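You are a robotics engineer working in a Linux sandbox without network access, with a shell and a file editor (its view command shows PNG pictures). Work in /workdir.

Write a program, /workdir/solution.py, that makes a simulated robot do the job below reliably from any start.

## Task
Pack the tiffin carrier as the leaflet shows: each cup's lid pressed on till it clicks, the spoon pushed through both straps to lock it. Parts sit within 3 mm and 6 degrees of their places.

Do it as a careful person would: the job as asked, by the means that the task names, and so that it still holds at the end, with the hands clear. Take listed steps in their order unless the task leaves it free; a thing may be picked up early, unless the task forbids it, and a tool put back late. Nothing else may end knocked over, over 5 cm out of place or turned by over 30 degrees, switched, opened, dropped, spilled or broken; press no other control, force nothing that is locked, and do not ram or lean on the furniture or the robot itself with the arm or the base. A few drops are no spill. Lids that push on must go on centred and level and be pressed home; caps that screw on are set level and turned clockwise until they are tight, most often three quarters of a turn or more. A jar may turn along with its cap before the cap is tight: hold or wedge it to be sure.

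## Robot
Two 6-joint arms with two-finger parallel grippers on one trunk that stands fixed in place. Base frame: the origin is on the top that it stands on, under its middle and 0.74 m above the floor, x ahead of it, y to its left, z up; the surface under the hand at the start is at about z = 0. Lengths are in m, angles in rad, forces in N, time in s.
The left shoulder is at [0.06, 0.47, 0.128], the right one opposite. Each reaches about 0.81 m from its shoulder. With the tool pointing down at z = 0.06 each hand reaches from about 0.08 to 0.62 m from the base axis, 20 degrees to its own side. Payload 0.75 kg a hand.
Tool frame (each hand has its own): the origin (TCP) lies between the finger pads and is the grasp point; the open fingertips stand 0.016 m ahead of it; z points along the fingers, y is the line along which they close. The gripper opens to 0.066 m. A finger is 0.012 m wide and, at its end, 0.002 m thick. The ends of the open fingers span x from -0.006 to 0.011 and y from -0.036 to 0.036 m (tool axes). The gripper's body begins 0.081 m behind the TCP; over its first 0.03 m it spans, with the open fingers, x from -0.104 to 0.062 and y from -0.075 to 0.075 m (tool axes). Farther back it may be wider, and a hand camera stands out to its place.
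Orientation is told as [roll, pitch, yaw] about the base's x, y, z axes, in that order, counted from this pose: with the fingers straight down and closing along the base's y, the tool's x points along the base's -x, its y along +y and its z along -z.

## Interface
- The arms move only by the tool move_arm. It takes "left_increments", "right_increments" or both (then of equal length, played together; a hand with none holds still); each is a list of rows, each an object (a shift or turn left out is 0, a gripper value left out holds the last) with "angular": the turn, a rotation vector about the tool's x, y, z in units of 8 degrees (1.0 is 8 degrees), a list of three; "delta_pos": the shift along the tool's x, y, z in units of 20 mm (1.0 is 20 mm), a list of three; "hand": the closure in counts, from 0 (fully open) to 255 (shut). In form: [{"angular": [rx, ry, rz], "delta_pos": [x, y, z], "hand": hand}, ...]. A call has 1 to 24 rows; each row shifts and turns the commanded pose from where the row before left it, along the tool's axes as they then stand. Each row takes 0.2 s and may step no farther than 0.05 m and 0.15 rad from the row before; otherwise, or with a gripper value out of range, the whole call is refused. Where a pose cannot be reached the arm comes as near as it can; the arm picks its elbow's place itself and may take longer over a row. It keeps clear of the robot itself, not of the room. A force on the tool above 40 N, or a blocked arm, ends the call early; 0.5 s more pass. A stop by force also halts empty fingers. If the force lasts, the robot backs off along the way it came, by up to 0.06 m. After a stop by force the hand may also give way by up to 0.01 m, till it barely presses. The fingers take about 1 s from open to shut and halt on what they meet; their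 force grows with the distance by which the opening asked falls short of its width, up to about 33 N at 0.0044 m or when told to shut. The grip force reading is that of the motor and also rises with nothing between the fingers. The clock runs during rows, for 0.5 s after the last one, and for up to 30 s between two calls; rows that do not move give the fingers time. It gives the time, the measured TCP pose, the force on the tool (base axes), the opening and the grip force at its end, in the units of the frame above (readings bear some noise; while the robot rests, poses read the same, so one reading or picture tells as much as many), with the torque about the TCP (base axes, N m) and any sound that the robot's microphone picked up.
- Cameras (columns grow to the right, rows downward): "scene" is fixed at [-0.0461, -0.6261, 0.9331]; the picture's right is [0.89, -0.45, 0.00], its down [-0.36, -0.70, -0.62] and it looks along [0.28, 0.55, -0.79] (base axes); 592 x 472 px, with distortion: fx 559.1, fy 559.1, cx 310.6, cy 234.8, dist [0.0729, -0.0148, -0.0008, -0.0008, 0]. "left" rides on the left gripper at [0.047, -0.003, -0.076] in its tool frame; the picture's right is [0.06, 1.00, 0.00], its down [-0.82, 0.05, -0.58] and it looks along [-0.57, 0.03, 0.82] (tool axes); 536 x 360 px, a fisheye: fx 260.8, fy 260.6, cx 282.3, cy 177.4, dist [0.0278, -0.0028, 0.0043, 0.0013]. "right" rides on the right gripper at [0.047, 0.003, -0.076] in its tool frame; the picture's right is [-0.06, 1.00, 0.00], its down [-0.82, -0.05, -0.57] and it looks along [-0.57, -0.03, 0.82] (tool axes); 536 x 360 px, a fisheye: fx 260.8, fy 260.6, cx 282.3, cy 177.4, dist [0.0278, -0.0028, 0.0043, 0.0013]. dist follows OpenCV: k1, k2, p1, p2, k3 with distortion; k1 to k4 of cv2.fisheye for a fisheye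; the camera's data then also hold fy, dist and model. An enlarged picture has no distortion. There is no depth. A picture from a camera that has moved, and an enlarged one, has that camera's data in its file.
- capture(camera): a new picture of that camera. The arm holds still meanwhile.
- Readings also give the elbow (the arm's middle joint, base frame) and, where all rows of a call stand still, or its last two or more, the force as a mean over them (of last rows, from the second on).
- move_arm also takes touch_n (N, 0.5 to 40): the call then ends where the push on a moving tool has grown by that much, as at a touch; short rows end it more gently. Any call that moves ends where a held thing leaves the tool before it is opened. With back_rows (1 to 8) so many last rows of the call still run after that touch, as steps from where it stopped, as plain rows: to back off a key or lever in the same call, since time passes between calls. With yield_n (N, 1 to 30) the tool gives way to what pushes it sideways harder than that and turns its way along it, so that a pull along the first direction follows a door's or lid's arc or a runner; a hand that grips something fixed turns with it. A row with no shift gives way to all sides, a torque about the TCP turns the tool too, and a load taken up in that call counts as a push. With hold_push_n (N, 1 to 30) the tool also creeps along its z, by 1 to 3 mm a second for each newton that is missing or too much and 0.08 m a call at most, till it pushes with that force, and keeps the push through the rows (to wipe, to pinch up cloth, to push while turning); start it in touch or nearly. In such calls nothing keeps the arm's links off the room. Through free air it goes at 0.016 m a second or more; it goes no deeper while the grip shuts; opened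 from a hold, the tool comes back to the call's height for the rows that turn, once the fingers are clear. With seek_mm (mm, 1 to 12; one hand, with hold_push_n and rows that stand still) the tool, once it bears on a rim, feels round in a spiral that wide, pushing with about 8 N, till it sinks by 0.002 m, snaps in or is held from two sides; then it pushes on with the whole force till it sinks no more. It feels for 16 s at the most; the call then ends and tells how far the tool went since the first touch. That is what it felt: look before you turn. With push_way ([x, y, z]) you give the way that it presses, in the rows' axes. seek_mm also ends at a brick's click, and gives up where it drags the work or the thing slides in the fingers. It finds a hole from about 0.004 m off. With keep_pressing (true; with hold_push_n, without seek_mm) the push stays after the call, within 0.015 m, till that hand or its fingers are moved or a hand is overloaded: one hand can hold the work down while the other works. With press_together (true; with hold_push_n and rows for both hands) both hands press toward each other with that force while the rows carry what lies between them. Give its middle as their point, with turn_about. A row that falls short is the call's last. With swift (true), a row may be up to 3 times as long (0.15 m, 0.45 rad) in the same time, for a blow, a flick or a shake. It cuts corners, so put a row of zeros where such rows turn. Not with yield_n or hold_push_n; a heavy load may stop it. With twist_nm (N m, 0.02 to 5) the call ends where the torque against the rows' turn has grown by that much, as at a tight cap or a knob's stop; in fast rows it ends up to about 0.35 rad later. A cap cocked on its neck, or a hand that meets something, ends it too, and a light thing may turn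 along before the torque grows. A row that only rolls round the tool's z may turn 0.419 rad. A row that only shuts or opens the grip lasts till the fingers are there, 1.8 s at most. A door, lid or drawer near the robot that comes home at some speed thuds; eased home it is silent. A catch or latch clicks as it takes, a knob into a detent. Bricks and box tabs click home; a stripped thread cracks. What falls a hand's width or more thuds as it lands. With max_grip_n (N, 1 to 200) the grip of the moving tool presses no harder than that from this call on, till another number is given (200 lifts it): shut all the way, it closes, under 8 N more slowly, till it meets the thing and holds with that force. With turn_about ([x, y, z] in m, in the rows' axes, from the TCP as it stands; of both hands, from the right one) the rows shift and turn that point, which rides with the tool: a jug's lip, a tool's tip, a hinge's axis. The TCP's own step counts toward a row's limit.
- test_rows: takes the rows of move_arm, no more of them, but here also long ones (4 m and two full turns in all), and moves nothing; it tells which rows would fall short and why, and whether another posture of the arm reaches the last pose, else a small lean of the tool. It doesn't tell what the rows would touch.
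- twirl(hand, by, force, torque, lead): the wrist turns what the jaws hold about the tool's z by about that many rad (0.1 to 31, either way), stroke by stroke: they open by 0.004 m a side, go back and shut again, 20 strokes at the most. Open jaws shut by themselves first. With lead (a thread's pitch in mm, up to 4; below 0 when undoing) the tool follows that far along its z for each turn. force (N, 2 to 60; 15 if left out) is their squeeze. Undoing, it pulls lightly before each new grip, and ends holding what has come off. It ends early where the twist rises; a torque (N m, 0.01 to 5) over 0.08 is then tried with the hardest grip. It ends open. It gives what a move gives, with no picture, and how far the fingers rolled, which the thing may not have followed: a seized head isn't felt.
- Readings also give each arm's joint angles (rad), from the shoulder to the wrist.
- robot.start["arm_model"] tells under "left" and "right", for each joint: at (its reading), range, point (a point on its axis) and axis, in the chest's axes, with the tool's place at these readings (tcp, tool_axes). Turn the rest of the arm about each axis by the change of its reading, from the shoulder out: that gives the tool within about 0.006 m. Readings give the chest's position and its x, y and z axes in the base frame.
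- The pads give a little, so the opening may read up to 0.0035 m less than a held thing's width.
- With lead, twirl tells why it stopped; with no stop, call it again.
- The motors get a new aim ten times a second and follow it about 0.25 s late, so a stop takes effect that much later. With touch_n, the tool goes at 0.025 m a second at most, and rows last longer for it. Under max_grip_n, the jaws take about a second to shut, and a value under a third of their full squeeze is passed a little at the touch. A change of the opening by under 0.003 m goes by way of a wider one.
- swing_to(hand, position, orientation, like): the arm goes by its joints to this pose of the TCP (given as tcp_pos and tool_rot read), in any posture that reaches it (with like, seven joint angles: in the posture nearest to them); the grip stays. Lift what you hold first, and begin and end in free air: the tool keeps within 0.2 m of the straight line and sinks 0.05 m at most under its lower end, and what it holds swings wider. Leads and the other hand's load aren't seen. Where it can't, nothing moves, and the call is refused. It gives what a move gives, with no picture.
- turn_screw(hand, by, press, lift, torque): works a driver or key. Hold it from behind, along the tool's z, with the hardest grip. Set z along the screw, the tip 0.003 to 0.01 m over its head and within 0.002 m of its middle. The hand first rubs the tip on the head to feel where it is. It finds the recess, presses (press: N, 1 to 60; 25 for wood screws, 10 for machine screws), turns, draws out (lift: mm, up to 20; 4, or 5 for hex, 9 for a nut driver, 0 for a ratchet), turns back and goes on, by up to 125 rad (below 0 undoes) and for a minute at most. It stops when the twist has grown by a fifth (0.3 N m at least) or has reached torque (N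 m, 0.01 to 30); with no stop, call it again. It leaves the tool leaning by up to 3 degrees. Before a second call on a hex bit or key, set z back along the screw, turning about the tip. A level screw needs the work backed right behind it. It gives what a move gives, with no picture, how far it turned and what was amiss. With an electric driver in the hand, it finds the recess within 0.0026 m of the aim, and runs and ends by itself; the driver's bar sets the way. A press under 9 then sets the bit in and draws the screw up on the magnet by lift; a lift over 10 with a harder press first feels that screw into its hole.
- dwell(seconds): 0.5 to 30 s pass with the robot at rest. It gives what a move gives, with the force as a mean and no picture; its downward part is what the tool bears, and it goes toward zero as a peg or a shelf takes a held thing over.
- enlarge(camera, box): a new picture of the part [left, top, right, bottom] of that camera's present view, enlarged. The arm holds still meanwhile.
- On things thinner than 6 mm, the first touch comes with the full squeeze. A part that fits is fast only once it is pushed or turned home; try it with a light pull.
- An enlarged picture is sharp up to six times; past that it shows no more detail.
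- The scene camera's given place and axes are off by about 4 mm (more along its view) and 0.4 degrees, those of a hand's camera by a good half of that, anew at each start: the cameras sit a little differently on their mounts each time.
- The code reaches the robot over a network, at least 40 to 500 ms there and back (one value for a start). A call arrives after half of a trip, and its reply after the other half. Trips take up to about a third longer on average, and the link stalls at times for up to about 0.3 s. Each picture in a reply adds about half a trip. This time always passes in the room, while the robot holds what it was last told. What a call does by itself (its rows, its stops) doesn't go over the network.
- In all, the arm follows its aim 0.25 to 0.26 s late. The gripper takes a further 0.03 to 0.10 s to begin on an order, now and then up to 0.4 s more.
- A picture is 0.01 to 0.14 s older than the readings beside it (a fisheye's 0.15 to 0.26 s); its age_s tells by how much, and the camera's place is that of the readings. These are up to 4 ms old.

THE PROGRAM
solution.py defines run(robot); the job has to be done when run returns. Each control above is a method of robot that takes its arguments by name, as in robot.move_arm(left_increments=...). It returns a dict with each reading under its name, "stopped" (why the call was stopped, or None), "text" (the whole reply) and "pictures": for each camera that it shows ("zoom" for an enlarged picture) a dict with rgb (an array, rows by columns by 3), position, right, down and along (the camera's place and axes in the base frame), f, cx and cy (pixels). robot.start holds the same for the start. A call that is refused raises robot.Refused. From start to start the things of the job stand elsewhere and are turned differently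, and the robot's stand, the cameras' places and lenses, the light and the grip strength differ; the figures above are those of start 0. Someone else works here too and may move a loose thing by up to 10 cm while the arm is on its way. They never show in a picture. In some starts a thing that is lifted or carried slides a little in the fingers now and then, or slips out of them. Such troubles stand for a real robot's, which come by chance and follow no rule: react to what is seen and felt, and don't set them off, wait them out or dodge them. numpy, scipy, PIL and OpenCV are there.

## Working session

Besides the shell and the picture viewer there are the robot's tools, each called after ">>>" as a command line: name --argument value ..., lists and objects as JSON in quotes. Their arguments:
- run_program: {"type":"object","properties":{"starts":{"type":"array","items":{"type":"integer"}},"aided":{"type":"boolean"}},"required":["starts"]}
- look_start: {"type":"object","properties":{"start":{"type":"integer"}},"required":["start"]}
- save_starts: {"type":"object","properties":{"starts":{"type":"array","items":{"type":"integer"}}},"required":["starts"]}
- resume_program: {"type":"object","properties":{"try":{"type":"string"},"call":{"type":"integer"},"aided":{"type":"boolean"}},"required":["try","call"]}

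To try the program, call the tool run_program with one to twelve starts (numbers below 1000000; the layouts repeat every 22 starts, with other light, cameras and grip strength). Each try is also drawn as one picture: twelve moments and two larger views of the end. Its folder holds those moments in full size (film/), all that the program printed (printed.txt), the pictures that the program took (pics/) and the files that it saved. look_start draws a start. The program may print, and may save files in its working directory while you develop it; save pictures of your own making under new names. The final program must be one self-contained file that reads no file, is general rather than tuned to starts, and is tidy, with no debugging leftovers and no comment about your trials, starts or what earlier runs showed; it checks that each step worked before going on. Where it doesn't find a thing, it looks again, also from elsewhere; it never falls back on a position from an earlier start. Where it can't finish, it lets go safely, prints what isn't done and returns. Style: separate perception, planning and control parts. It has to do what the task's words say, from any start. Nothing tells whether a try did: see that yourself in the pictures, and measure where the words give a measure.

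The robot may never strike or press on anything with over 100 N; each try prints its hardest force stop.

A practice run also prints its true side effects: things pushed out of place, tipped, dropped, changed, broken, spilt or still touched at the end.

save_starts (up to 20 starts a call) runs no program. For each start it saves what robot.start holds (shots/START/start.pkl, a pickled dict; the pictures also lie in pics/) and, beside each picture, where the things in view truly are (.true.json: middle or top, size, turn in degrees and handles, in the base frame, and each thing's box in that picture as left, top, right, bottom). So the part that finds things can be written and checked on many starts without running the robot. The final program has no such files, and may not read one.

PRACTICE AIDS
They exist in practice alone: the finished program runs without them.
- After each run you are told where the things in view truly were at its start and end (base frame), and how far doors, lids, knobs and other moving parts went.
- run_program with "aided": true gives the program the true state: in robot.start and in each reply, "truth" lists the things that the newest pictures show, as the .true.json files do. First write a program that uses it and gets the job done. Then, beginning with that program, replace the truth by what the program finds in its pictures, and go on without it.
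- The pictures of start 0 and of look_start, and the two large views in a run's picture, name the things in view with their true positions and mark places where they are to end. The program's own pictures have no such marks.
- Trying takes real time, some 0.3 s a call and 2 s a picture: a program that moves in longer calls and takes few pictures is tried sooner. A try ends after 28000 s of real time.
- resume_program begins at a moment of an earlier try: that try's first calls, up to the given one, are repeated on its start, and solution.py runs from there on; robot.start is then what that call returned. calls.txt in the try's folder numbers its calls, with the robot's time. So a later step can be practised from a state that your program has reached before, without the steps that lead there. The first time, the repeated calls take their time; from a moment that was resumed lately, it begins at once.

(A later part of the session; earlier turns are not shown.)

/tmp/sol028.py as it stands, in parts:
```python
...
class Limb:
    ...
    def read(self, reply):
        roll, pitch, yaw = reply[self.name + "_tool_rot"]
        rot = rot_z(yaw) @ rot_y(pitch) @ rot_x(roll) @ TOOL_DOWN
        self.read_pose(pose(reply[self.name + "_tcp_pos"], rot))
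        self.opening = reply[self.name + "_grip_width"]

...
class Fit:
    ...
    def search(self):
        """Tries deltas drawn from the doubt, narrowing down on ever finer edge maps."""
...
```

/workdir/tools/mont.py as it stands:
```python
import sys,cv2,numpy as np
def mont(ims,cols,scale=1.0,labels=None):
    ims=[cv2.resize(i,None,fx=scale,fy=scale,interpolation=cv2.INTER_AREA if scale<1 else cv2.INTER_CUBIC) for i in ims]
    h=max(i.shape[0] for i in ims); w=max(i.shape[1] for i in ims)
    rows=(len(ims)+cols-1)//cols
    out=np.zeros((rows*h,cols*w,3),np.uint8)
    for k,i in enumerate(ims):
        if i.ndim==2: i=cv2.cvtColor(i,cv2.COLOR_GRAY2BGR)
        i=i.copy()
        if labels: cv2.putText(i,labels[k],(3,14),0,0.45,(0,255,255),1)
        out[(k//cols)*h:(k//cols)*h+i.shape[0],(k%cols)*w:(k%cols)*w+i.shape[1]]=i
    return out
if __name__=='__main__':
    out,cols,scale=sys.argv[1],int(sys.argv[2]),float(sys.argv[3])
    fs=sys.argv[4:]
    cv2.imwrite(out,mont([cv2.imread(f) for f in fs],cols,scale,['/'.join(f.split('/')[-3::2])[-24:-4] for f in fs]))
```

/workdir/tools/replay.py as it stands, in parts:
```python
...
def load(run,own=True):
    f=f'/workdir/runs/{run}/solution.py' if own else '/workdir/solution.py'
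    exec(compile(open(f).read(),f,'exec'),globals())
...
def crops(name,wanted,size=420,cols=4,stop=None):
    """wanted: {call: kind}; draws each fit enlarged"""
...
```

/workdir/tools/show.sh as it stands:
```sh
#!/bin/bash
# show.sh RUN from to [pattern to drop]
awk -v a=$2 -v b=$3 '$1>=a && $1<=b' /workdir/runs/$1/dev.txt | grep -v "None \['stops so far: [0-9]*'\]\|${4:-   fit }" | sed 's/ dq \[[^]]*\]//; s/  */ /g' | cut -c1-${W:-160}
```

```bash
cd /workdir; sed -n 95,204p src/10_shapes.py
```

```text
    """A rigid union of solids."""

    def __init__(self, *solids):
        self.solids = solids
        self.skin = np.concatenate([solid.edges(4 * MM)[:, 0] for solid in solids])
        self.low, self.high = self.skin.min(axis=0) - 2 * MM, self.skin.max(axis=0) + 2 * MM
        self.centre = (self.low + self.high) / 2
        self.radius = norm(self.skin - self.centre).max() + 2 * MM

    def gap_to(self, points, limit):
        """The least distance to these points, or the limit if that is less."""
        near = points[((points > self.low - limit) & (points < self.high + limit)).all(axis=1)]
        if not len(near):
            return limit
        return min(limit, *(solid.distance(near).min() for solid in self.solids))

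    def hides(self, eye, points, margin):
        """Which points the shape, grown by the margin, hides from the eye."""
        hidden = np.zeros(len(points), bool)
        near = norm(np.cross(unit(points - eye), self.centre - eye)) < self.radius + margin
        if near.any():
            for solid in self.solids:
                if solid.distance(eye[None])[0] > margin + 2 * MM:
                    hidden[near] |= solid.hides(eye, points[near], margin)
        return hidden

    def outline(self, eye, step, creases, solids=None):
        """The edge samples that the eye sees; sharp edges inside the contour are optional."""
        samples = np.concatenate([s.edges(step, eye) for s in solids or self.solids if s.drawn])
        to_eye = unit(eye - samples[:, 0])
        facing = np.einsum("nij,nj->ni", samples[:, 2:], to_eye) > 0
        seen = facing[:, 0] != facing[:, 1]
        if creases:
            seen |= facing.all(axis=1) & ((samples[:, 2] * samples[:, 3]).sum(axis=1) < 0.5)
        samples = samples[seen & (abs((samples[:, 1] * to_eye).sum(axis=1)) < 0.98)]
        return samples[~self.hides(eye, samples[:, 0], -0.3 * MM)]


def box(xs, ys, zs, drawn=True):
    return Hull(list(itertools.product(xs, ys, zs)), drawn)


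def ring(radius):
    return [(radius * np.cos(a), radius * np.sin(a)) for a in np.arange(10) * np.pi / 5]


def lugs(zs):
    return [box((sx * 62, sx * 74), (sy * 12, sy * 15), zs) for sx in (-1, 1) for sy in (-1, 1)]


def strap(side):
    xs = (side * 66, side * 69)
    profile = [(11, 3), (11, 193.5), (4, 203.3)]
    slot = box(xs, (-6.8, 6.8), (181, 187.3))
    return Hull([(x, sy * y, z) for x in xs for y, z in profile for sy in (-1, 1)]), slot


def tier(*filling):
    return Shape(Tube(61.5, 63.9, 6.2, 62), Tube(0, 61.5, 0, 6, foot=58, drawn=False),
                 *lugs((40.5, 52.3)), *filling)


def cover():
    bar = Hull([(u, y, 46 + v) for u, v in ring(3.5) for y in (-35, 35)])
    legs = [Hull([(u, y + v, z) for u, v in ring(3.5) for z in (9, 40)]) for y in (-38.3, 38.3)]
    rails = [box((-50, 50), (side * 6.7, side * 9.2), (8, 10.7)) for side in (-1, 1)]
    return Shape(Tube(0, 64, 7.3, 9), Tube(0, 60, 0, 7.3, drawn=False), bar, *legs, *rails,
                 *lugs((8, 19)))


def spoon():
    def blade(*stations):
        return Hull([(x, side * y, z) for x, y in stations for side in (-1, 1) for z in (-2.4, 0.6)])
    sections = (1, 0.6), (0.99, -0.4), (0.7, -3.4), (0.25, -5.6)
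    bowl = Hull([(96.3 + 23.4 * size * np.cos(a), 16 * size * np.sin(a), z)
                 for a in np.arange(28) * np.pi / 14 for size, z in sections])
    return Shape(blade((-119, 1.8), (-110, 5), (41, 5)), blade((41, 8.6), (75, 5.2)), bowl)


def rack():
    """It holds four upright rods that belong to another job."""
    rods = [Hull([(u, y + v, z) for u, v in ring(6) for z in (35, 190)] + [(0, y, 204)]) for y in (-53, 0, 53, 106)]
    return Shape(box((-26, 26), (-132.5, 132.5), (0, 39)), box((-4, 4), (-110, -102), (0, 85), False), *rods)


CUP = Shape(Tube(24.8, 27.3, 2, 32, foot=24.4), Tube(0, 24.2, 0, 21.6, drawn=False))
SPOON_REST = Shape(box((-95, 45), (-14, 14), (0, 4)), box((-93, -83), (-13.5, 13.5), (3, 15)),
                   box((31, 41), (-13.5, 13.5), (3, 15)))
SPOON_ON_TABLE, SPOON_ON_REST = pose(UP * 5 * MM, rot_y(-1.1 * DEG)), pose(UP * 16 * MM)
SHAPES = {
    "frame": Shape(Tube(0, 68.8, 0, 5.2), Tube(61.5, 64.5, 5, 9.3), *strap(1), *strap(-1)),
    "rice tier": tier(Tube(0, 61.5, 3, 47, drawn=False)),
    "empty tier": tier(),
    "pickle cup": CUP,
    "chutney cup": CUP,
    "lid": Shape(Tube(0, 26.8, 4.8, 8.8), Tube(0, 24.5, 0, 5, drawn=False), Tube(0, 6.1, 8.5, 20.4)),
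    "cover": cover(),
    "spoon": spoon(),
    "rack": rack(),
    "leaflet": Shape(Hull([(x + thick, y, z) for x, z in ((0, 0), (148, 260)) for y in (-208, 208)
                           for thick in (0, 2)]), box((0, 189), (-208, 208), (0, 1))),
}
TIERS = ("rice tier", "empty tier")
ROUND = ("pickle cup", "chutney cup", "lid")
KIT = {"frame": 1, "rice tier": 1, "empty tier": 2, "pickle cup": 3, "chutney cup": 3, "lid": 6,
       "cover": 1, "spoon": 1, "leaflet": 1, "rack": 1}
WEIGHTS = {"rice tier": 2.0, "empty tier": 1.0, "pickle cup": 0.3, "chutney cup": 0.3, "lid": 0.1,
           "cover": 0.7, "spoon": 0.3}
```

```bash
cd /workdir; cat > exp/r23.py <<'E'
import re,glob,collections,numpy as np
S=collections.defaultdict(list); N=collections.Counter()
for f in glob.glob('runs/02[5-8]_*/dev.txt'):
    for l in open(f):
        m=re.search(r'see (.*?) (True|False) n (\d+) (\d+) q (\S+) sur (\d+) (\d+)',l)
        if not m: continue
        qs=m[5].split('/'); h=max(int(q[1:]) for q in qs if q[0]!='s'); s=max(int(q[1:]) for q in qs if q[0]=='s')
        k=m[1].split()[-1]; N[k]+=1
        if 42<h<56 and s>h+12: S[k,'hand poor'].append(int(m[6]))
        elif 42<s<56 and h>s+12: S[k,'scene poor'].append(int(m[7]))
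        elif 56<=h<64: S[k,'hand mid'].append(int(m[6]))
        elif h>=64: S[k,'hand ok'].append(int(m[6]))
        if 56<=s<64: S[k,'scene mid'].append(int(m[7]))
        elif s>=64: S[k,'scene ok'].append(int(m[7]))
print(N)
for k in sorted(S): print(k,len(S[k]),np.percentile(S[k],[50,75,90]).round())
E
python3 exp/r23.py; W=170 bash tools/show.sh 028_start146 985 1030 '   fit \|see pickle\|see chutney\|see lid\|see leaflet\|see rack\| mv ' | head -70
```

```text
Counter({'frame': 2983, 'tier': 2866, 'cup': 2448, 'lid': 1616, 'spoon': 660, 'cover': 518})
('cover', 'hand mid') 158 [1. 2. 2.]
('cover', 'hand ok') 261 [1. 1. 3.]
('cover', 'hand poor') 69 [1. 2. 2.]
('cover', 'scene mid') 44 [0. 1. 1.]
('cover', 'scene ok') 474 [1. 1. 3.]
('cup', 'hand mid') 21 [ 2.  4. 16.]
('cup', 'hand ok') 2395 [0. 1. 2.]
('cup', 'hand poor') 8 [2. 2. 2.]
('cup', 'scene mid') 46 [1. 2. 4.]
('cup', 'scene ok') 2377 [1. 1. 2.]
('cup', 'scene poor') 21 [2. 2. 4.]
('frame', 'hand mid') 290 [ 1.  4. 11.]
('frame', 'hand ok') 2575 [1. 2. 5.]
('frame', 'hand poor') 111 [ 1.  7. 24.]
('frame', 'scene ok') 2983 [0. 0. 1.]
('lid', 'hand mid') 56 [2. 2. 4.]
('lid', 'hand ok') 1533 [1. 2. 4.]
('lid', 'hand poor') 7 [2. 2. 3.]
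('lid', 'scene mid') 78 [2. 4. 4.]
('lid', 'scene ok') 1519 [1. 2. 4.]
('lid', 'scene poor') 19 [2. 3. 5.]
('spoon', 'hand mid') 8 [ 0.  2. 39.]
('spoon', 'hand ok') 651 [1. 3. 8.]
('spoon', 'hand poor') 1 [1. 1. 1.]
('spoon', 'scene mid') 4 [2. 4. 5.]
('spoon', 'scene ok') 656 [2. 4. 7.]
('tier', 'hand mid') 27 [1. 3. 4.]
('tier', 'hand ok') 2835 [1. 1. 3.]
('tier', 'hand poor') 4 [4. 5. 6.]
('tier', 'scene mid') 1 [0. 0. 0.]
('tier', 'scene ok') 2865 [1. 1. 3.]
986 1388 see spoon True n 203 81 q l69/l87/s98/s100 sur 16 2 [ 0.1 -2. -0.4] [ 1.2 -0. 0.3] err [-2.9 -8.6 1. ] yaw 0.2 tilt 1.6/1
986 1388 see frame True n 297 922 q l38/l44/l46/l47/l43/s68/s71 sur 24 0 [ 0.4 -0. 0. ] [ 0. 0. -1.3] err [-4. -9.1 -0.2] yaw -1.4 tilt 0.1/0
986 1388 see cover True n 149 358 q l40/l40/s69/s69 sur 1 1 [-0.4 0.1 -0. ] [ 0. -0. -0.1] err [-3.9 -8.1 0. ] yaw -1.8 tilt 0.1/0
986 1388 AT spoon True [182.8 6.2 51.1] [ 0.2 -0.8 1.5] tip [ 91.6 3. 235. ]
989 1392 see spoon True n 200 86 q l94/l94/s100/s100 sur 1 1 [ 0.1 -0.4 -0.1] [-0.1 -0.4 -0.1] err [-3. -8.4 0.1] yaw -0.5 tilt 0.5/1
989 1392 see frame True n 202 943 q l38/l47/l53/l37/l46/s69/s74 sur 12 6 [-0.5 0.2 0. ] [0. 0. 1.6] err [-4.7 -9. -0.2] yaw 0.1 tilt 0.1/0
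989 1392 see cover True n 36 369 q l57/l57/s70/s71 sur 2 1 [-0. -0.2 0. ] [ 0. -0. -0.1] err [-4.3 -8.3 0. ] yaw -0.4 tilt 0.1/0
989 1392 AT spoon True [184.9 -6.1 -3. ] [ 0.2 0.2 -1.6] tip [ 94.3 -2.8 182.8]
992 1394 see spoon True n 200 84 q l93/l93/s98/s98 sur 0 0 [ 0.1 -0. -0. ] [ 0. -0.2 -0. ] err [-3.2 -8.5 0.4] yaw 0.1 tilt 0.7/1
992 1394 see frame True n 216 947 q l42/l52/l51/l47/l53/s75/s75 sur 21 0 [ 0.6 -0.1 0. ] [ 0. 0. -1.] err [-4.1 -9.2 -0.1] yaw -0.9 tilt 0.0/0
992 1394 see cover True n 36 369 q l44/l44/s67/s68 sur 1 1 [-0.3 0.1 0.1] [ 0. -0. -0.1] err [-4. -8.3 0.1] yaw -1.5 tilt 0.1/0
992 1394 AT spoon True [184.5 5.8 -1.1] [-0.4 0. 1.1] tip [ 93.8 3.6 184.4]
995 1397 see spoon True n 200 86 q l94/l94/s99/s99 sur 0 1 [ 0.1 -0.1 -0. ] [-0. -0.2 -0. ] err [-2.8 -9. 0.7] yaw -0.0 tilt 0.5/2
995 1397 see frame True n 206 952 q l41/l46/l49/l45/l46/s70/s72 sur 17 0 [0.2 0.1 0. ] [ 0. 0. -1.2] err [-4. -9. -0.1] yaw -2.2 tilt 0.0/0
995 1397 see cover True n 368 q s63/s65 sur 1 [-0.2 0. -0. ] [-0. -0. 0.2] err [-3.8 -8.1 0.1] yaw -2.5 tilt 0.1/0
995 1397 AT spoon True [185.1 4.7 -1.7] [-0.2 0.1 1. ] tip [ 94.5 2.5 184. ]
998 1400 see spoon True n 200 89 q l94/l94/s99/s99 sur 0 1 [ 0.1 -0. 0. ] [ 0. -0.2 -0. ] err [-3.3 -8.6 -0.1] yaw -0.1 tilt 0.5/2
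998 1400 see frame True n 215 943 q l40/l41/l47/l44/l43/s67/s69 sur 1 0 [-0.1 0. 0. ] [-0. 0. 0.] err [-4.2 -9. -0.1] yaw -2.1 tilt 0.0/0
998 1400 see cover True n 43 368 q l42/l42/s65/s65 sur 3 1 [-0.1 0. 0. ] [-0. -0. 0.1] err [-3.9 -8.1 0.1] yaw -2.4 tilt 0.1/0
998 1400 AT spoon True [184.8 0.7 -0.3] [ 0.2 0.1 -0.1] tip [ 94.1 1. 185.4]
1001 1403 see spoon True n 200 87 q l90/l90/s99/s99 sur 0 1 [0. 0. 0.1] [-0.1 -0. -0. ] err [-3.2 -8.6 0.4] yaw -0.1 tilt 0.6/2
1001 1403 see frame True n 212 981 q l41/l47/l49/l38/l47/s66/s72 sur 23 10 [-0.7 -0.1 0. ] [0. 0. 2.] err [-4.9 -9.1 -0.1] yaw -0.0 tilt 0.0/0
1001 1403 see cover True n 60 381 q l52/l55/s68/s69 sur 1 1 [-0. -0.1 0. ] [ 0. -0. -0.1] err [-4.6 -8.3 0.1] yaw -0.5 tilt 0.2/0
1001 1403 AT spoon True [163.8 -6.5 -0.8] [-0.3 0.2 -2.1] tip [ 73.2 -2.2 184.8]
1004 1406 see spoon True n 199 84 q l92/l86/s99/s99 sur 1 0 [ 0. -0. -0.1] [ 0.1 -0. -0. ] err [-3. -9.1 0. ] yaw -0.3 tilt 0.8/2
1004 1406 see frame True n 205 951 q l58/l59/l60/l59/l60/s74/s74 sur 1 0 [0. 0.1 0. ] [0. 0. 0.] err [-4.8 -9.1 -0.1] yaw -0.1 tilt 0.1/0
1004 1406 see cover True n 369 q s72/s72 sur 1 [-0. -0. 0.] [ 0. -0. -0.] err [-4.6 -8.3 0.1] yaw -0.5 tilt 0.2/0
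1004 1406 AT spoon True [184.8 1.6 -2.5] [ 0. -0.2 -0.2] tip [ 94.2 2. 182.6]
1007 1410 see spoon True n 199 86 q l88/l93/s100/s100 sur 12 0 [-0. -0.2 -0.1] [0.4 0. 0. ] err [-3. -8.4 0.6] yaw -0.3 tilt 1.0/2
1007 1410 see frame True n 211 991 q l48/l50/l46/l50/l49/s73/s73 sur 0 0 [ 0. -0. 0.] [-0. -0. -0.] err [-4.8 -9.1 -0.1] yaw -0.1 tilt 0.1/0
1007 1410 see cover True n 52 380 q l60/l60/s70/s69 sur 1 1 [-0. -0. 0.] [ 0. -0. -0.] err [-4.6 -8.3 0.2] yaw -0.5 tilt 0.2/0
1007 1410 AT spoon True [163.6 -0.4 -2.7] [ 0. -0.3 -0.1] tip [ 73. -0. 181.9]
1010 1412 see spoon True n 200 88 q l87/l85/s98/s98 sur 2 0 [-0.1 0.1 0.2] [-0.2 -0.1 -0.1] err [-2.4 -9.3 0.6] yaw 0.0 tilt 1.2/2
1010 1412 see frame True n 203 996 q l53/l49/l48/l48/l49/s72/s72 sur 0 0 [ 0. -0.1 0. ] [ 0. -0. 0.] err [-4.8 -8.1 -0.1] yaw -0.1 tilt 0.1/0
1010 1412 see cover True n 47 382 q l55/l55/s66/s66 sur 1 1 [-0. -0. 0.] [ 0. -0. -0.] err [-4.6 -8.4 0.2] yaw -0.5 tilt 0.3/0
1010 1412 AT spoon True [159.8 -0.2 -3.7] [ 0.1 -0.5 0.2] tip [ 69.2 -0.6 180.5]
1013 1415 see spoon True n 200 110 q l90/l90/s97/s97 sur 0 1 [-0.1 0.1 -0. ] [-0. -0. -0.] err [-2.8 -8.3 0.7] yaw -0.4 tilt 0.6/2
1013 1415 see frame True n 225 991 q l50/l51/l46/l53/l52/s74/s74 sur 1 0 [ 0.1 -0. 0. ] [ 0. 0. -0.] err [-4.7 -8.2 -0.1] yaw -0.1 tilt 0.1/0
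1013 1415 see cover True n 68 380 q l44/l46/s72/s71 sur 2 0 [ 0. -0. -0.] [ 0. -0. -0.] err [-4.6 -8.5 0.2] yaw -0.5 tilt 0.3/0
1013 1415 AT spoon True [162.9 0.4 2.4] [ 0.1 0.1 -0.3] tip [ 72.2 0.9 187.8]
1016 1418 see spoon True n 199 102 q l91/l89/s99/s99 sur 4 1 [-0.3 0.1 0.3] [-0.3 0. -0.3] err [-2.4 -8.7 0. ] yaw -0.1 tilt 1.0/2
1016 1418 see frame True n 211 996 q l50/l50/l55/l52/l51/s47/s69 sur 1 21 [ 0.7 -1.7 -0. ] [-0. 0. 0.8] err [-4. -8.9 -0.1] yaw 0.7 tilt 0.1/0
1016 1418 see cover True n 61 379 q l55/l55/s70/s69 sur 1 1 [ 0. -0.1 0. ] [ 0. -0. -0.] err [-4.8 -8.2 0.2] yaw 0.2 tilt 0.3/0
1016 1418 AT spoon True [160.2 -2. 1.7] [-0. -0.3 -0.7] tip [ 69.5 -0.4 186.3]
1019 1421 see spoon True n 200 111 q l92/l94/s99/s99 sur 1 0 [-0.1 0.1 0.3] [-0.2 -0. -0.1] err [-2.6 -8.7 -0.1] yaw -0.7 tilt 0.3/2
1019 1421 see frame True n 216 974 q l51/l55/l57/l53/l53/s72/s72 sur 3 0 [-0. 0. -0.] [-0. 0. -0.2] err [-4. -8.9 -0.1] yaw 0.5 tilt 0.1/0
1019 1421 see cover True n 58 377 q l51/l50/s71/s69 sur 2 0 [-0. -0. 0.] [ 0. -0. -0.1] err [-4.8 -8.2 0.2] yaw 0.0 tilt 0.3/0
1019 1421 AT spoon True [163.1 1.1 0.6] [ 0. 0.4 -0.1] tip [ 72.4 1.4 186.7]
1023 1425 see spoon True n 199 108 q l89/l93/s99/s99 sur 12 0 [-0.3 -0.2 0.5] [-0.3 -0.3 -0.3] err [-3. -9.5 -0.3] yaw -0.6 tilt 1.0/2
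1023 1425 see frame True n 208 985 q l49/l47/l51/l48/l44/s48/s67 sur 1 16 [-0.8 -1.3 -0. ] [-0. -0. -0.9] err [-4.8 -8.2 -0.1] yaw -0.5 tilt 0.1/0
1023 1425 see cover True n 60 383 q l53/l49/s65/s67 sur 1 1 [0. 0. 0.] [ 0. -0. -0.1] err [-5.6 -8.5 0.2] yaw -1.0 tilt 0.3/0
1023 1425 AT spoon True [159.6 2.9 0.4] [-0.3 -0.3 1. ] tip [ 69. 0.8 185.1]
1026 1427 see spoon True n 201 113 q l88/l89/s96/s97 sur 1 0 [-0. 0. 0.2] [-0.2 0.1 -0. ] err [-3. -9. 0.1] yaw -0.7 tilt 0.5/2
1026 1427 see frame True n 205 992 q l50/l50/l45/l53/l52/s70/s72 sur 0 0 [ 0.1 -0.1 0. ] [-0. -0. -0.] err [-4.7 -8.2 -0.1] yaw -0.6 tilt 0.1/0
1026 1427 see cover True n 39 382 q l43/l46/s67/s67 sur 2 1 [ 0. -0. 0.] [ 0. -0. -0.1] err [-5.6 -8.5 0.2] yaw -1.1 tilt 0.4/0
1026 1427 AT spoon True [162.3 0.3 -4.3] [ 0.1 0.2 -0. ] tip [ 71.6 0.3 181.4]
1027 1431 ** SETBACK it does not go in
1028 1432 grip 0.0 -> 11.8 25.1
1030 1434 see spoon True n 203 q l78/l89 sur 8 [-0. -0.2 -0.1] [ 0.2 0. -0. ] err [-2.2 -9. 0.6] yaw -0.1 tilt 0.7/2
```

```bash
cd /workdir; awk '$1>=1002 && $1<=1130' runs/028_start146/dev.txt | grep " mv \| AT \|SETB" | sed 's/  */ /g' | cut -c1-150 | head -110
```

```text
1002 1406 mv l [383 499 197] miss [-1.1 0.2 -0. ] dq [-0.4 -3.2 3.6 2.1 0. 1.1] F [3.5, 0.3, 1.4]
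1004 1406 AT spoon True [184.8 1.6 -2.5] [ 0. -0.2 -0.2] tip [ 94.2 2. 182.6]
1005 1410 mv l [384 477 196] miss [ 1. 0.4 -0.6] dq [ 0.4 1.5 0.3 1. -4.8 3.9] F [8.3, -0.3, 2.1]
1007 1410 AT spoon True [163.6 -0.4 -2.7] [ 0. -0.3 -0.1] tip [ 73. -0. 181.9]
1008 1412 mv l [384 474 195] miss [ 0.9 6.6 -1.1] dq [12.5 4. -0.7 12.7 -2.9 4.3] F [5.6, 5.8, 0.1]
1010 1412 AT spoon True [159.8 -0.2 -3.7] [ 0.1 -0.5 0.2] tip [ 69.2 -0.6 180.5]
1011 1415 mv l [383 477 201] miss [ 0.2 -0. 0.2] dq [ 0.1 1.2 -1.9 -0.4 1.9 2.8] F [3.7, -0.7, 1.9]
1013 1415 AT spoon True [162.9 0.4 2.4] [ 0.1 0.1 -0.3] tip [ 72.2 0.9 187.8]
1014 1418 mv l [384 472 201] miss [0.8 5.5 0.2] dq [ 9.9 1.2 -2.1 11.5 -1.5 0.9] F [0.8, 4.2, -2.8]
1016 1418 AT spoon True [160.2 -2. 1.7] [-0. -0.3 -0.7] tip [ 69.5 -0.4 186.3]
1017 1421 mv l [381 475 199] miss [0.3 0. 0.1] dq [ 2.5 -0.1 -0.2 -4. -1.3 6.5] F [7.8, 0.1, 2.7]
1019 1421 AT spoon True [163.1 1.1 0.6] [ 0. 0.4 -0.1] tip [ 72.4 1.4 186.7]
1020 1423 mv l [381 474 199] miss [-0.3 -1. -0. ] dq [-2.3 -2.4 2.7 -1.1 -2.5 0.2] F [-4.1, -1.4, -5.0]
1021 1425 mv l [381 471 199] miss [0.2 5.8 0.3] dq [12.2 -0.9 -0.1 9.1 -1.3 4.6] F [-1.2, 6.4, -4.2]
1023 1425 AT spoon True [159.6 2.9 0.4] [-0.3 -0.3 1. ] tip [ 69. 0.8 185.1]
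1024 1427 mv l [386 473 194] miss [ 0.1 -0.8 -0.4] dq [-1.9 -0.1 1.4 -0.9 -2. -2. ] F [-4.2, -1.3, -5.4]
1026 1427 AT spoon True [162.3 0.3 -4.3] [ 0.1 0.2 -0. ] tip [ 71.6 0.3 181.4]
1027 1431 mv l [388 496 193] miss [ 0.5 0.1 -0.9] dq [ 1.2 2.7 -0. -1.6 -1.8 0.9] F [1.3, 0.4, -1.8]
1027 1431 ** SETBACK it does not go in
1029 1434 mv l [388 494 253] miss [ 0.1 -1.5 -0.1] dq [-3.9 -0. 0.4 -1. -0.2 1.6] F [-2.9, 1.3, -5.7]
1032 1437 mv l [388 495 251] miss [ 0.5 -1.1 0.9] dq [-3.8 2.3 -5.3 0.7 4.3 -3.3] F [4.2, 0.8, -0.7]
1034 1437 AT spoon True [184.5 -0.3 52.7] [ 0.2 0.3 -0.1] tip [ 93.2 -0.1 238.9]
1035 1441 mv l [388 495 198] miss [ 0.4 -0.5 -0.7] dq [-3.4 4.3 -2.5 2.8 2.7 -2.8] F [5.7, 0.6, 0.8]
1037 1441 AT spoon True [181.8 -0.7 -4.2] [ 0.1 -2.7 0.6] tip [ 91.3 -2. 175.7]
1038 1444 mv l [388 498 199] miss [ 0.3 -0.9 -0.2] dq [-2.7 1.2 -0.5 0.1 -0.1 -4.9] F [-1.5, 0.3, -3.1]
1040 1444 AT spoon True [183.9 -0.3 -0.4] [-0.3 -0. 0.1] tip [ 93.2 -0.5 185.1]
1041 1447 mv l [385 475 199] miss [-0.7 -2.2 0.3] dq [-5.3 -4.1 3.6 -2. -1.5 -3.8] F [-3.0, -0.7, -4.0]
1043 1447 AT spoon True [160.8 1.3 0.4] [-0.3 0.1 0. ] tip [ 70.1 1.2 185.8]
1044 1450 mv l [386 476 199] miss [-0.7 -0.6 -0.3] dq [-2.1 -2.2 3.6 0.7 -1.1 -5.3] F [0.4, 0.5, 0.8]
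1045 1451 mv l [386 465 199] miss [ 0.3 -1.7 -0.2] dq [-5.7 1.4 -1. 0.9 0.1 -0.9] F [2.0, -0.7, -1.5]
1047 1451 AT spoon True [151.5 0.3 0.1] [ 0.1 0.1 -0.4] tip [ 60.8 1. 185.4]
1048 1454 mv l [385 447 199] miss [ 0. -1.6 0.1] dq [-5.4 0.5 -0.8 0.6 0.4 -5.2] F [8.0, -0.6, 1.9]
1050 1454 AT spoon True [133.5 0.1 -0.3] [ 0. -0. -0.2] tip [ 42.8 0.5 184.6]
1051 1458 mv l [382 403 198] miss [ 0.4 -1.3 0.2] dq [-5.2 1.7 -2.6 2.3 0.5 -6.3] F [-2.7, 0.2, -5.3]
1053 1458 AT spoon True [88.8 -0.8 0.2] [ 0.7 0.1 -0.3] tip [ -1.9 -0.3 184.7]
1054 1462 mv l [379 359 197] miss [ 1.2 -0.7 -0.2] dq [ 0.4 4.4 -4.3 -2.3 0.1 2.1] F [8.0, -2.8, 3.5]
1056 1462 AT spoon True [44.4 -0.7 0.3] [ 0.7 0.3 -0.4] tip [-46.3 0. 184.8]
1057 1465 mv l [377 345 198] miss [0.4 0.3 0.9] dq [ 2.4 0.4 -3.4 -2. 2.7 8.5] F [-4.3, 1.6, -4.9]
1059 1465 AT spoon True [30.3 -0.2 -1.4] [ 3. -0.4 -0.2] tip [-60.4 0.1 181.6]
1060 1468 mv l [377 345 200] miss [0.8 0.4 0.5] dq [ 2. 1.4 -3.2 -0.4 0.9 4.6] F [9.4, -3.6, 4.2]
1061 1470 mv l [378 339 199] miss [ 2.2 4.1 -0.3] dq [ 9.1 2.5 -2.1 7.4 0.7 8.8] F [0.7, 3.9, -2.3]
1063 1470 AT spoon True [25.1 -0.2 2.3] [-0.2 2.5 -1.2] tip [-65.5 2.2 191.3]
1064 1473 mv l [375 342 197] miss [-0.9 -1.6 -0.2] dq [-3.2 1.3 -1. -3.7 3. -4.8] F [1.1, -1.1, 0.7]
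1066 1473 AT spoon True [27.5 0.4 -1.5] [ 0.7 2. -0.3] tip [-63.1 1.1 186.5]
1067 1476 mv l [375 358 200] miss [-0.1 -0.7 0.3] dq [-1.2 -0.1 -1. -1.3 0.5 0.2] F [9.7, -2.2, 4.5]
1069 1476 AT spoon True [44.4 0.5 -0.9] [1.7 0.6 0.1] tip [-46.2 0.2 184.4]
1070 1479 mv l [374 358 199] miss [-0.6 -0.8 0.1] dq [-1.9 -2. 1.8 -1.8 -1.5 -2.2] F [-1.0, -0.8, -4.8]
1071 1481 mv l [374 344 200] miss [-0.1 0.2 0.5] dq [ 0.9 -0.3 -1.5 -0.8 2.7 0.7] F [4.7, -2.6, 1.9]
1073 1481 AT spoon True [30.3 0.2 -2.3] [ 3.9 -1.6 0.6] tip [-60.3 -0.9 178.3]
1074 1484 mv l [375 360 201] miss [ 0.5 0.6 -1.4] dq [ 4.2 4.5 -0.4 -3.5 0.4 5.7] F [7.8, -2.6, 1.4]
1076 1484 AT spoon True [45.8 0.4 1.1] [-0. 0. -0.1] tip [-44.9 0.6 185.2]
1077 1488 mv l [373 345 201] miss [-0.9 0.9 -1.1] dq [-1.1 -1.6 5.2 4.4 -0.5 -5.2] F [-3.2, 2.0, -4.6]
1079 1488 AT spoon True [30.9 1.4 0.7] [-1.3 -0.3 0.1] tip [-59.8 1.1 184. ]
1080 1491 mv l [375 345 201] miss [-0.1 0.9 -0.7] dq [ 2.5 -1.5 4. -0.1 -2.9 4.3] F [-3.7, 0.5, -7.6]
1081 1492 mv l [375 334 201] miss [ 0.6 0.6 -0.8] dq [ 1.4 2.3 0.3 1.4 -1.1 2.1] F [-3.5, 1.4, -7.3]
1083 1492 AT spoon True [20.5 -0.5 -0.9] [ 2.3 -2.1 0.6] tip [-70. -1.5 178.5]
1084 1496 mv l [376 345 199] miss [ 1.2 0. -0.7] dq [ 0.3 5.3 -3.4 2. 0.2 1.5] F [7.3, -2.3, 0.4]
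1086 1496 AT spoon True [30.1 -0.5 -0.4] [ 0.6 -0. -0.4] tip [-60.6 0.4 183.3]
1087 1499 mv l [375 339 200] miss [1.5 4.1 0.3] dq [ 8.1 -1.2 0.5 8.1 0. 9.6] F [3.0, 3.4, -2.5]
1089 1499 AT spoon True [24.4 -0.5 -0.5] [ 0.1 -0.4 -0.2] tip [-66.2 0. 182.4]
1090 1501 mv l [375 344 196] miss [ 0.2 -0.7 1.1] dq [-0.4 -2.4 -1. -2.2 -2. -2.2] F [2.2, -1.9, 0.6]
1092 1501 AT spoon True [29.3 0.2 -2. ] [-0.6 1. -0.2] tip [-61.3 0.6 184. ]
1093 1504 mv l [374 342 197] miss [-0.1 -2. 1.4] dq [-1.7 -0.7 -3.9 -6.9 1. 2.1] F [2.0, -3.0, 3.1]
1094 1506 mv l [373 345 195] miss [-0.6 0.1 -0. ] dq [ 1.4 -0.4 0.2 -3.4 2.4 -2.2] F [-1.6, 0.3, -3.8]
1095 1507 mv l [374 338 195] miss [0.6 3.9 0. ] dq [ 5.7 -0.8 0.8 9.5 3.7 -4.5] F [-1.3, 4.7, -4.3]
1097 1507 AT spoon True [23.8 0.2 -0.7] [-2.7 4.7 -0.6] tip [-66.5 1.6 192.8]
1098 1511 mv l [372 339 202] miss [-2.4 -5. -3.6] dq [-10.1 6.8 3.6 -10.9 -0.5 -3. ] F [-4.7, -1.8, -11.5]
1100 1511 AT spoon True [25. 2.4 -0. ] [ 2.2 -1.7 2.9] tip [-65.4 -3.6 180.2]
1101 1514 mv l [378 356 202] miss [-0.2 -2.4 -2.4] dq [-3.2 9.2 -2.8 -6.2 3.3 -3.8] F [5.7, -3.5, -1.1]
1101 1514 ** SETBACK it does not go in
1102 1517 mv l [381 402 203] miss [-0.3 0.2 0.3] dq [-1.2 -2.3 1.6 2.7 -1.1 -1.4] F [-2.5, 2.1, -6.0]
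1103 1520 mv l [384 446 205] miss [-0.5 -0.1 1.2] dq [-0.8 -5. 1.5 0.6 -1.1 -0.6] F [-6.6, 2.3, -8.1]
1104 1522 mv l [388 465 206] miss [1.8 0.6 2.3] dq [ 0.3 1.6 -8.8 3. 2.1 3.6] F [0.5, 0.8, -0.1]
1105 1524 mv l [387 475 204] miss [0.2 0.4 0.6] dq [-0.7 -0.4 -1.5 3.3 0.8 0.1] F [2.9, 0.7, -1.5]
1106 1526 mv l [389 497 204] miss [0.6 0.5 0.5] dq [ 0.8 -1.7 0.6 0.9 -4.3 0.9] F [1.2, 0.3, -2.5]
1108 1529 mv l [389 496 253] miss [ 0.4 -0.2 -1. ] dq [-1.6 3.7 -0.7 1.4 0.9 -0.3] F [-5.1, 0.3, -9.0]
1110 1531 mv l [389 496 265] miss [-0. -0.6 1.3] dq [-2.9 -0.1 -4.2 1.7 4. -4.4] F [-5.1, 0.4, -5.6]
1112 1534 mv l [387 498 202] miss [-2.6 -0.1 1.1] dq [ 2.1 -13.4 10.7 -2.7 -4.4 0.4] F [-3.0, 0.7, -2.2]
1114 1534 AT spoon True [184.5 -4. 1.7] [-1.4 0.6 -1.6] tip [ 93.8 -0.7 188.4]
1115 1537 mv l [381 498 202] miss [-0.2 -0.7 0.8] dq [-3. -3.6 1.2 1.2 -1.5 -0.7] F [-0.7, -0.5, -2.2]
1117 1537 AT spoon True [184. 0.5 1.1] [-0.7 -0.1 -0.2] tip [ 93.3 0.8 186.3]
1118 1540 mv l [379 477 201] miss [-0.4 -0.3 1.2] dq [-0.9 -3.7 0.1 -0.1 0.7 -0. ] F [-2.1, -0.3, -2.7]
1120 1540 AT spoon True [162.8 0.8 1.3] [-0.5 -0.1 -0.1] tip [ 72.1 1.1 186.2]
1121 1543 mv l [379 478 200] miss [-1.2 0.6 0.5] dq [ 2.9 -5.3 4.1 -1.5 -0.9 0.1] F [-2.0, 0.8, -2.8]
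1122 1544 mv l [380 478 200] miss [-0.4 0.1 -0.4] dq [-0. 0.7 0.7 0.6 1.4 1.8] F [-0.2, 0.5, -5.1]
1123 1546 mv l [380 467 201] miss [ 0.1 -0.3 1. ] dq [ 0.2 -3.4 0.4 -1.6 -2.1 2.4] F [5.3, -1.0, 2.1]
1125 1546 AT spoon True [152.6 0.5 0.7] [-0.4 0.1 -0.2] tip [ 61.9 0.9 186.1]
1126 1549 mv l [379 449 200] miss [ 0.6 -0.1 -0.2] dq [-0.7 3. -2.4 0.8 0.9 0.9] F [-0.9, 0.8, -3.7]
1128 1549 AT spoon True [134.6 0.1 0. ] [-0. -0.1 -0.2] tip [ 43.9 0.5 184.9]
1129 1553 mv l [377 404 199] miss [-0. -0.3 -0.5] dq [-1.1 -0. 1.6 0.5 -1.9 -0.2] F [-7.4, 0.8, -7.4]
```

```bash
cd /workdir; awk '$1>=1030 && $1<=1101' runs/028_start146/dev.txt | grep "see spoon\|see frame" | sed 's/  */ /g' | cut -c1-170 | head -60
```

```text
1030 1434 see spoon True n 203 q l78/l89 sur 8 [-0. -0.2 -0.1] [ 0.2 0. -0. ] err [-2.2 -9. 0.6] yaw -0.1 tilt 0.7/2
1034 1437 see spoon True n 202 115 q l78/l87/s96/s97 sur 4 1 [-0. 0.2 0.3] [-0.3 0. -0. ] err [-2.9 -8.6 0.3] yaw -0.8 tilt 0.4/2
1034 1437 see frame True n 293 925 q l46/l45/l43/l45/l45/s70/s73 sur 0 0 [ 0. -0.1 0. ] [-0. 0. 0.] err [-4.6 -8.3 -0.1] yaw -0.7 tilt 0.1/0
1037 1441 see spoon True n 203 108 q l79/l96/s91/s97 sur 52 6 [ 0.6 -2.7 -3.5] [ 2.6 -0.5 0.8] err [-2.6 -8.6 1.4] yaw -0.0 tilt 3.4/4
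1037 1441 see frame True n 207 951 q l57/l51/l53/l52/l52/s72/s72 sur 0 0 [ 0. -0. 0.] [-0. -0. 0.] err [-4.6 -8.3 -0.1] yaw -0.6 tilt 0.1/0
1040 1444 see spoon True n 196 115 q l94/l94/s98/s99 sur 0 1 [-0. -0.1 -0.2] [ 0. -0.4 0. ] err [-3. -8.6 1.3] yaw -0.5 tilt 0.8/2
1040 1444 see frame True n 231 950 q l52/l51/l52/l53/l50/s72/s72 sur 0 0 [ 0. -0. 0.] [-0. 0. 0.] err [-4.6 -8.3 -0.1] yaw -0.6 tilt 0.1/0
1043 1447 see spoon True n 196 120 q l94/l93/s96/s97 sur 0 0 [ 0. 0. -0.1] [ 0. -0.2 0. ] err [-2.7 -8.5 1.8] yaw -0.7 tilt 0.7/3
1043 1447 see frame True n 236 992 q l57/l54/l52/l54/l54/s72/s73 sur 1 0 [ 0. -0. 0.] [-0. 0. -0.] err [-4.5 -8.3 -0. ] yaw -0.6 tilt 0.1/0
1047 1451 see spoon True n 187 122 q l92/l92/s93/s93 sur 0 1 [0. 0. 0.1] [-0.1 -0. 0. ] err [-3.5 -8.9 1.4] yaw -0.0 tilt 0.6/3
1047 1451 see frame True n 243 1013 q l44/l47/l47/l47/l50/s73/s71 sur 1 0 [ 0. -0. 0.] [-0. -0. 0.] err [-4.5 -8.3 -0. ] yaw -0.7 tilt 0.1/0
1050 1454 see spoon True n 171 127 q l91/l91/s94/s94 sur 0 0 [-0. 0. 0.] [-0. -0.1 -0. ] err [-3.7 -8.9 1.8] yaw -0.8 tilt 0.7/3
1050 1454 see frame True n 238 1057 q l47/l48/l53/l50/l52/s74/s74 sur 1 0 [ 0. -0. 0.] [-0. 0. 0.1] err [-4.5 -8.3 -0. ] yaw -0.6 tilt 0.1/0
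1053 1458 see spoon True n 156 196 q l86/l88/s92/s95 sur 0 6 [ 0.2 -0. 0.1] [-0.1 0.8 0.2] err [-3. -8.3 1.7] yaw -0.4 tilt 1.0/3
1053 1458 see frame True n 238 1690 q l41/l48/l53/l49/l49/s72/s68 sur 10 0 [ 0.1 -0. 0. ] [-0. 0. 0.3] err [-4.4 -8.3 -0. ] yaw -0.2 tilt 0.1/0
1056 1462 see spoon True n 167 224 q l77/l78/s93/s92 sur 0 2 [0.2 0.1 0.1] [-0.1 0.6 0.1] err [-3.7 -8.8 1.3] yaw -0.2 tilt 0.8/2
1056 1462 see frame True n 217 1982 q l53/l57/l58/l58/l58/s72/s74 sur 11 0 [ 0.1 -0. 0. ] [0. 0. 0.3] err [-4.1 -8.3 0. ] yaw 0.1 tilt 0.1/0
1059 1465 see spoon True n 173 225 q l67/l74/s88/s88 sur 19 2 [ 0.7 -0.1 -2.5] [0.8 2.8 0.4] err [-2.8 -8.8 -0.6] yaw 0.2 tilt 3.1/2
1059 1465 see frame True n 211 2031 q l47/l52/l54/l52/l51/s73/s68 sur 8 0 [ 0.1 -0.1 0. ] [-0. 0. 0.2] err [-3.8 -8.4 -0. ] yaw 0.3 tilt 0.1/0
1063 1470 see spoon True n 167 98 q l62/l75/s89/s89 sur 27 2 [-1.1 0.8 3.1] [-3. 0.1 -1.2] err [-4. -8.2 2. ] yaw -0.9 tilt 1.8/1
1063 1470 see frame True n 238 1955 q l53/l56/l56/l57/l57/s74/s76 sur 1 0 [-0.1 -0. -0. ] [-0. 0. -0.] err [-3.7 -8.4 -0. ] yaw 0.3 tilt 0.1/0
1066 1473 see spoon True n 185 103 q l67/l72/s91/s93 sur 11 9 [ 0.5 -0.9 0.3] [-1.8 0.7 0.2] err [-3.5 -9.7 0.2] yaw -0.4 tilt 1.6/1
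1066 1473 see frame True n 231 1930 q l41/l50/l52/l46/l48/s74/s74 sur 16 0 [ 0.2 0. -0. ] [-0. 0.1 0.6] err [-3.3 -8.3 -0. ] yaw 0.9 tilt 0.1/0
1069 1476 see spoon True n 189 101 q l84/l77/s97/s98 sur 1 7 [0.2 0.2 0.7] [-0.4 1.7 0.1] err [-4. -9.8 -1. ] yaw -0.2 tilt 1.8/2
1069 1476 see frame True n 226 1911 q l50/l51/l50/l51/l53/s71/s76 sur 0 6 [-0.4 -0.1 0. ] [-0. 0. -0.2] err [-3.6 -8.4 -0.1] yaw 0.7 tilt 0.1/0
1073 1481 see spoon True n 188 90 q l78/l82/s92/s93 sur 10 4 [ 0.5 0.1 -0.7] [1.8 3.4 0.7] err [-3.2 -9.9 -2.5] yaw 0.2 tilt 4.4/3
1073 1481 see frame True n 177 1885 q l49/l58/l49/l58/l55/s74/s73 sur 6 1 [-0. -0. -0.] [0. 0. 0.1] err [-3.5 -8.5 -0.1] yaw 0.7 tilt 0.1/0
1076 1484 see spoon True n 231 80 q l79/l79/s90/s90 sur 2 1 [-0.2 0.2 0.1] [ 0. -0.4 -0.1] err [-3.7 -8.6 0.2] yaw -0.6 tilt 0.7/6
1076 1484 see frame True n 180 1852 q l49/l51/l53/l52/l53/s74/s77 sur 0 5 [-0.3 -0. 0. ] [-0. 0. -0.2] err [-3.7 -8.5 -0.1] yaw 0.5 tilt 0.2/0
1079 1488 see spoon True n 236 83 q l75/l70/s92/s90 sur 1 4 [-0.1 0.1 -0.1] [-0.1 -1.5 -0.1] err [-4.2 -9.4 -0.5] yaw -0.4 tilt 1.5/6
1079 1488 see frame True n 195 1843 q l55/l47/l53/l51/l53/s76/s79 sur 0 0 [-0.1 -0. -0. ] [-0. 0. -0.1] err [-3.8 -8.5 -0.1] yaw 0.5 tilt 0.2/0
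1083 1492 see spoon True n 235 83 q l58/l72/s84/s86 sur 17 4 [ 0.8 -0.1 -2. ] [2.1 2. 0.6] err [-2.9 -8.8 -1.2] yaw -0.1 tilt 3.7/5
1083 1492 see frame True n 224 1860 q l58/l58/l58/l56/l55/s78/s80 sur 0 0 [-0.1 -0. 0. ] [-0. 0. -0.1] err [-3.8 -8.5 -0.1] yaw 0.4 tilt 0.2/0
1086 1496 see spoon True n 185 59 q l83/l83/s97/s95 sur 2 3 [-0.2 0. 0. ] [-0.1 0.3 -0.2] err [-3.5 -9. -2.1] yaw 0.1 tilt 0.9/7
1086 1496 see frame True n 224 1911 q l55/l58/l58/l54/l56/s76/s71 sur 0 0 [-0.1 -0. -0. ] [-0. 0. -0.] err [-3.9 -8.6 -0.1] yaw 0.4 tilt 0.2/0
1089 1499 see spoon True n 191 63 q l82/l83/s89/s94 sur 3 4 [-0.2 -0. -0. ] [-0. 0.2 -0.2] err [-3.8 -8.9 -2. ] yaw 0.0 tilt 1.1/7
1089 1499 see frame True n 230 1853 q l51/l52/l52/l54/l55/s77/s75 sur 1 1 [-0.2 -0.1 0. ] [-0. 0. -0.1] err [-3.8 -8.5 -0.3] yaw 0.3 tilt 0.0/0
1092 1501 see spoon True n 185 59 q l80/l85/s81/s93 sur 3 6 [-0. -0.1 0.9] [-0.8 -0.3 -0.1] err [-3.3 -9. -1.4] yaw 0.3 tilt 0.6/8
1092 1501 see frame True n 231 1891 q l52/l56/l56/l55/l56/s77/s78 sur 7 0 [-0. -0. 0.] [0. 0. 0.2] err [-3.8 -8.6 -0.3] yaw 0.5 tilt 0.0/0
1097 1507 see spoon True n 236 90 q l81/s87 sur 0 0 [-0.7 -0.4 4.1] [-5.3 -2.5 -1.1] err [-3.5 -9.7 -1.3] yaw -0.2 tilt 4.8/8
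1097 1507 see frame True n 214 1795 q l55/l55/l58/l55/l58/s79/s81 sur 0 0 [-0.1 -0. 0. ] [-0. 0. -0.] err [-3.9 -8.6 -0.3] yaw 0.5 tilt 0.0/0
1100 1511 see spoon True n 248 78 q l70/l80/s78/s82 sur 22 23 [ 1.6 0.7 -1.2] [2.2 1.1 1.6] err [-3.2 -9.6 -1.6] yaw -0.4 tilt 3.1/2
1100 1511 see frame True n 171 1815 q l49/l68/s65/s75 sur 54 26 [-1. 0.7 0. ] [-0. 0. -2.] err [-3.8 -8.9 -0.3] yaw -2.5 tilt 0.0/0
```

```bash
cd /workdir; export OMP_NUM_THREADS=1 OPENBLAS_NUM_THREADS=1; cat > /tmp/c1.py <<'E'
exec(open('/workdir/tools/replay.py').read())
load('028_start146'); crops('028_start146',{989:'frame',1059:'frame',1073:'spoon'},size=500,cols=3)
E
time python3 /tmp/c1.py | tail -3
```

```text
empty tier: its lugs are elsewhere than they seemed
empty tier: its lugs are elsewhere than they seemed
spoon: it does not go in
real	2m22.759s
user	2m21.732s
sys	0m0.591s
```

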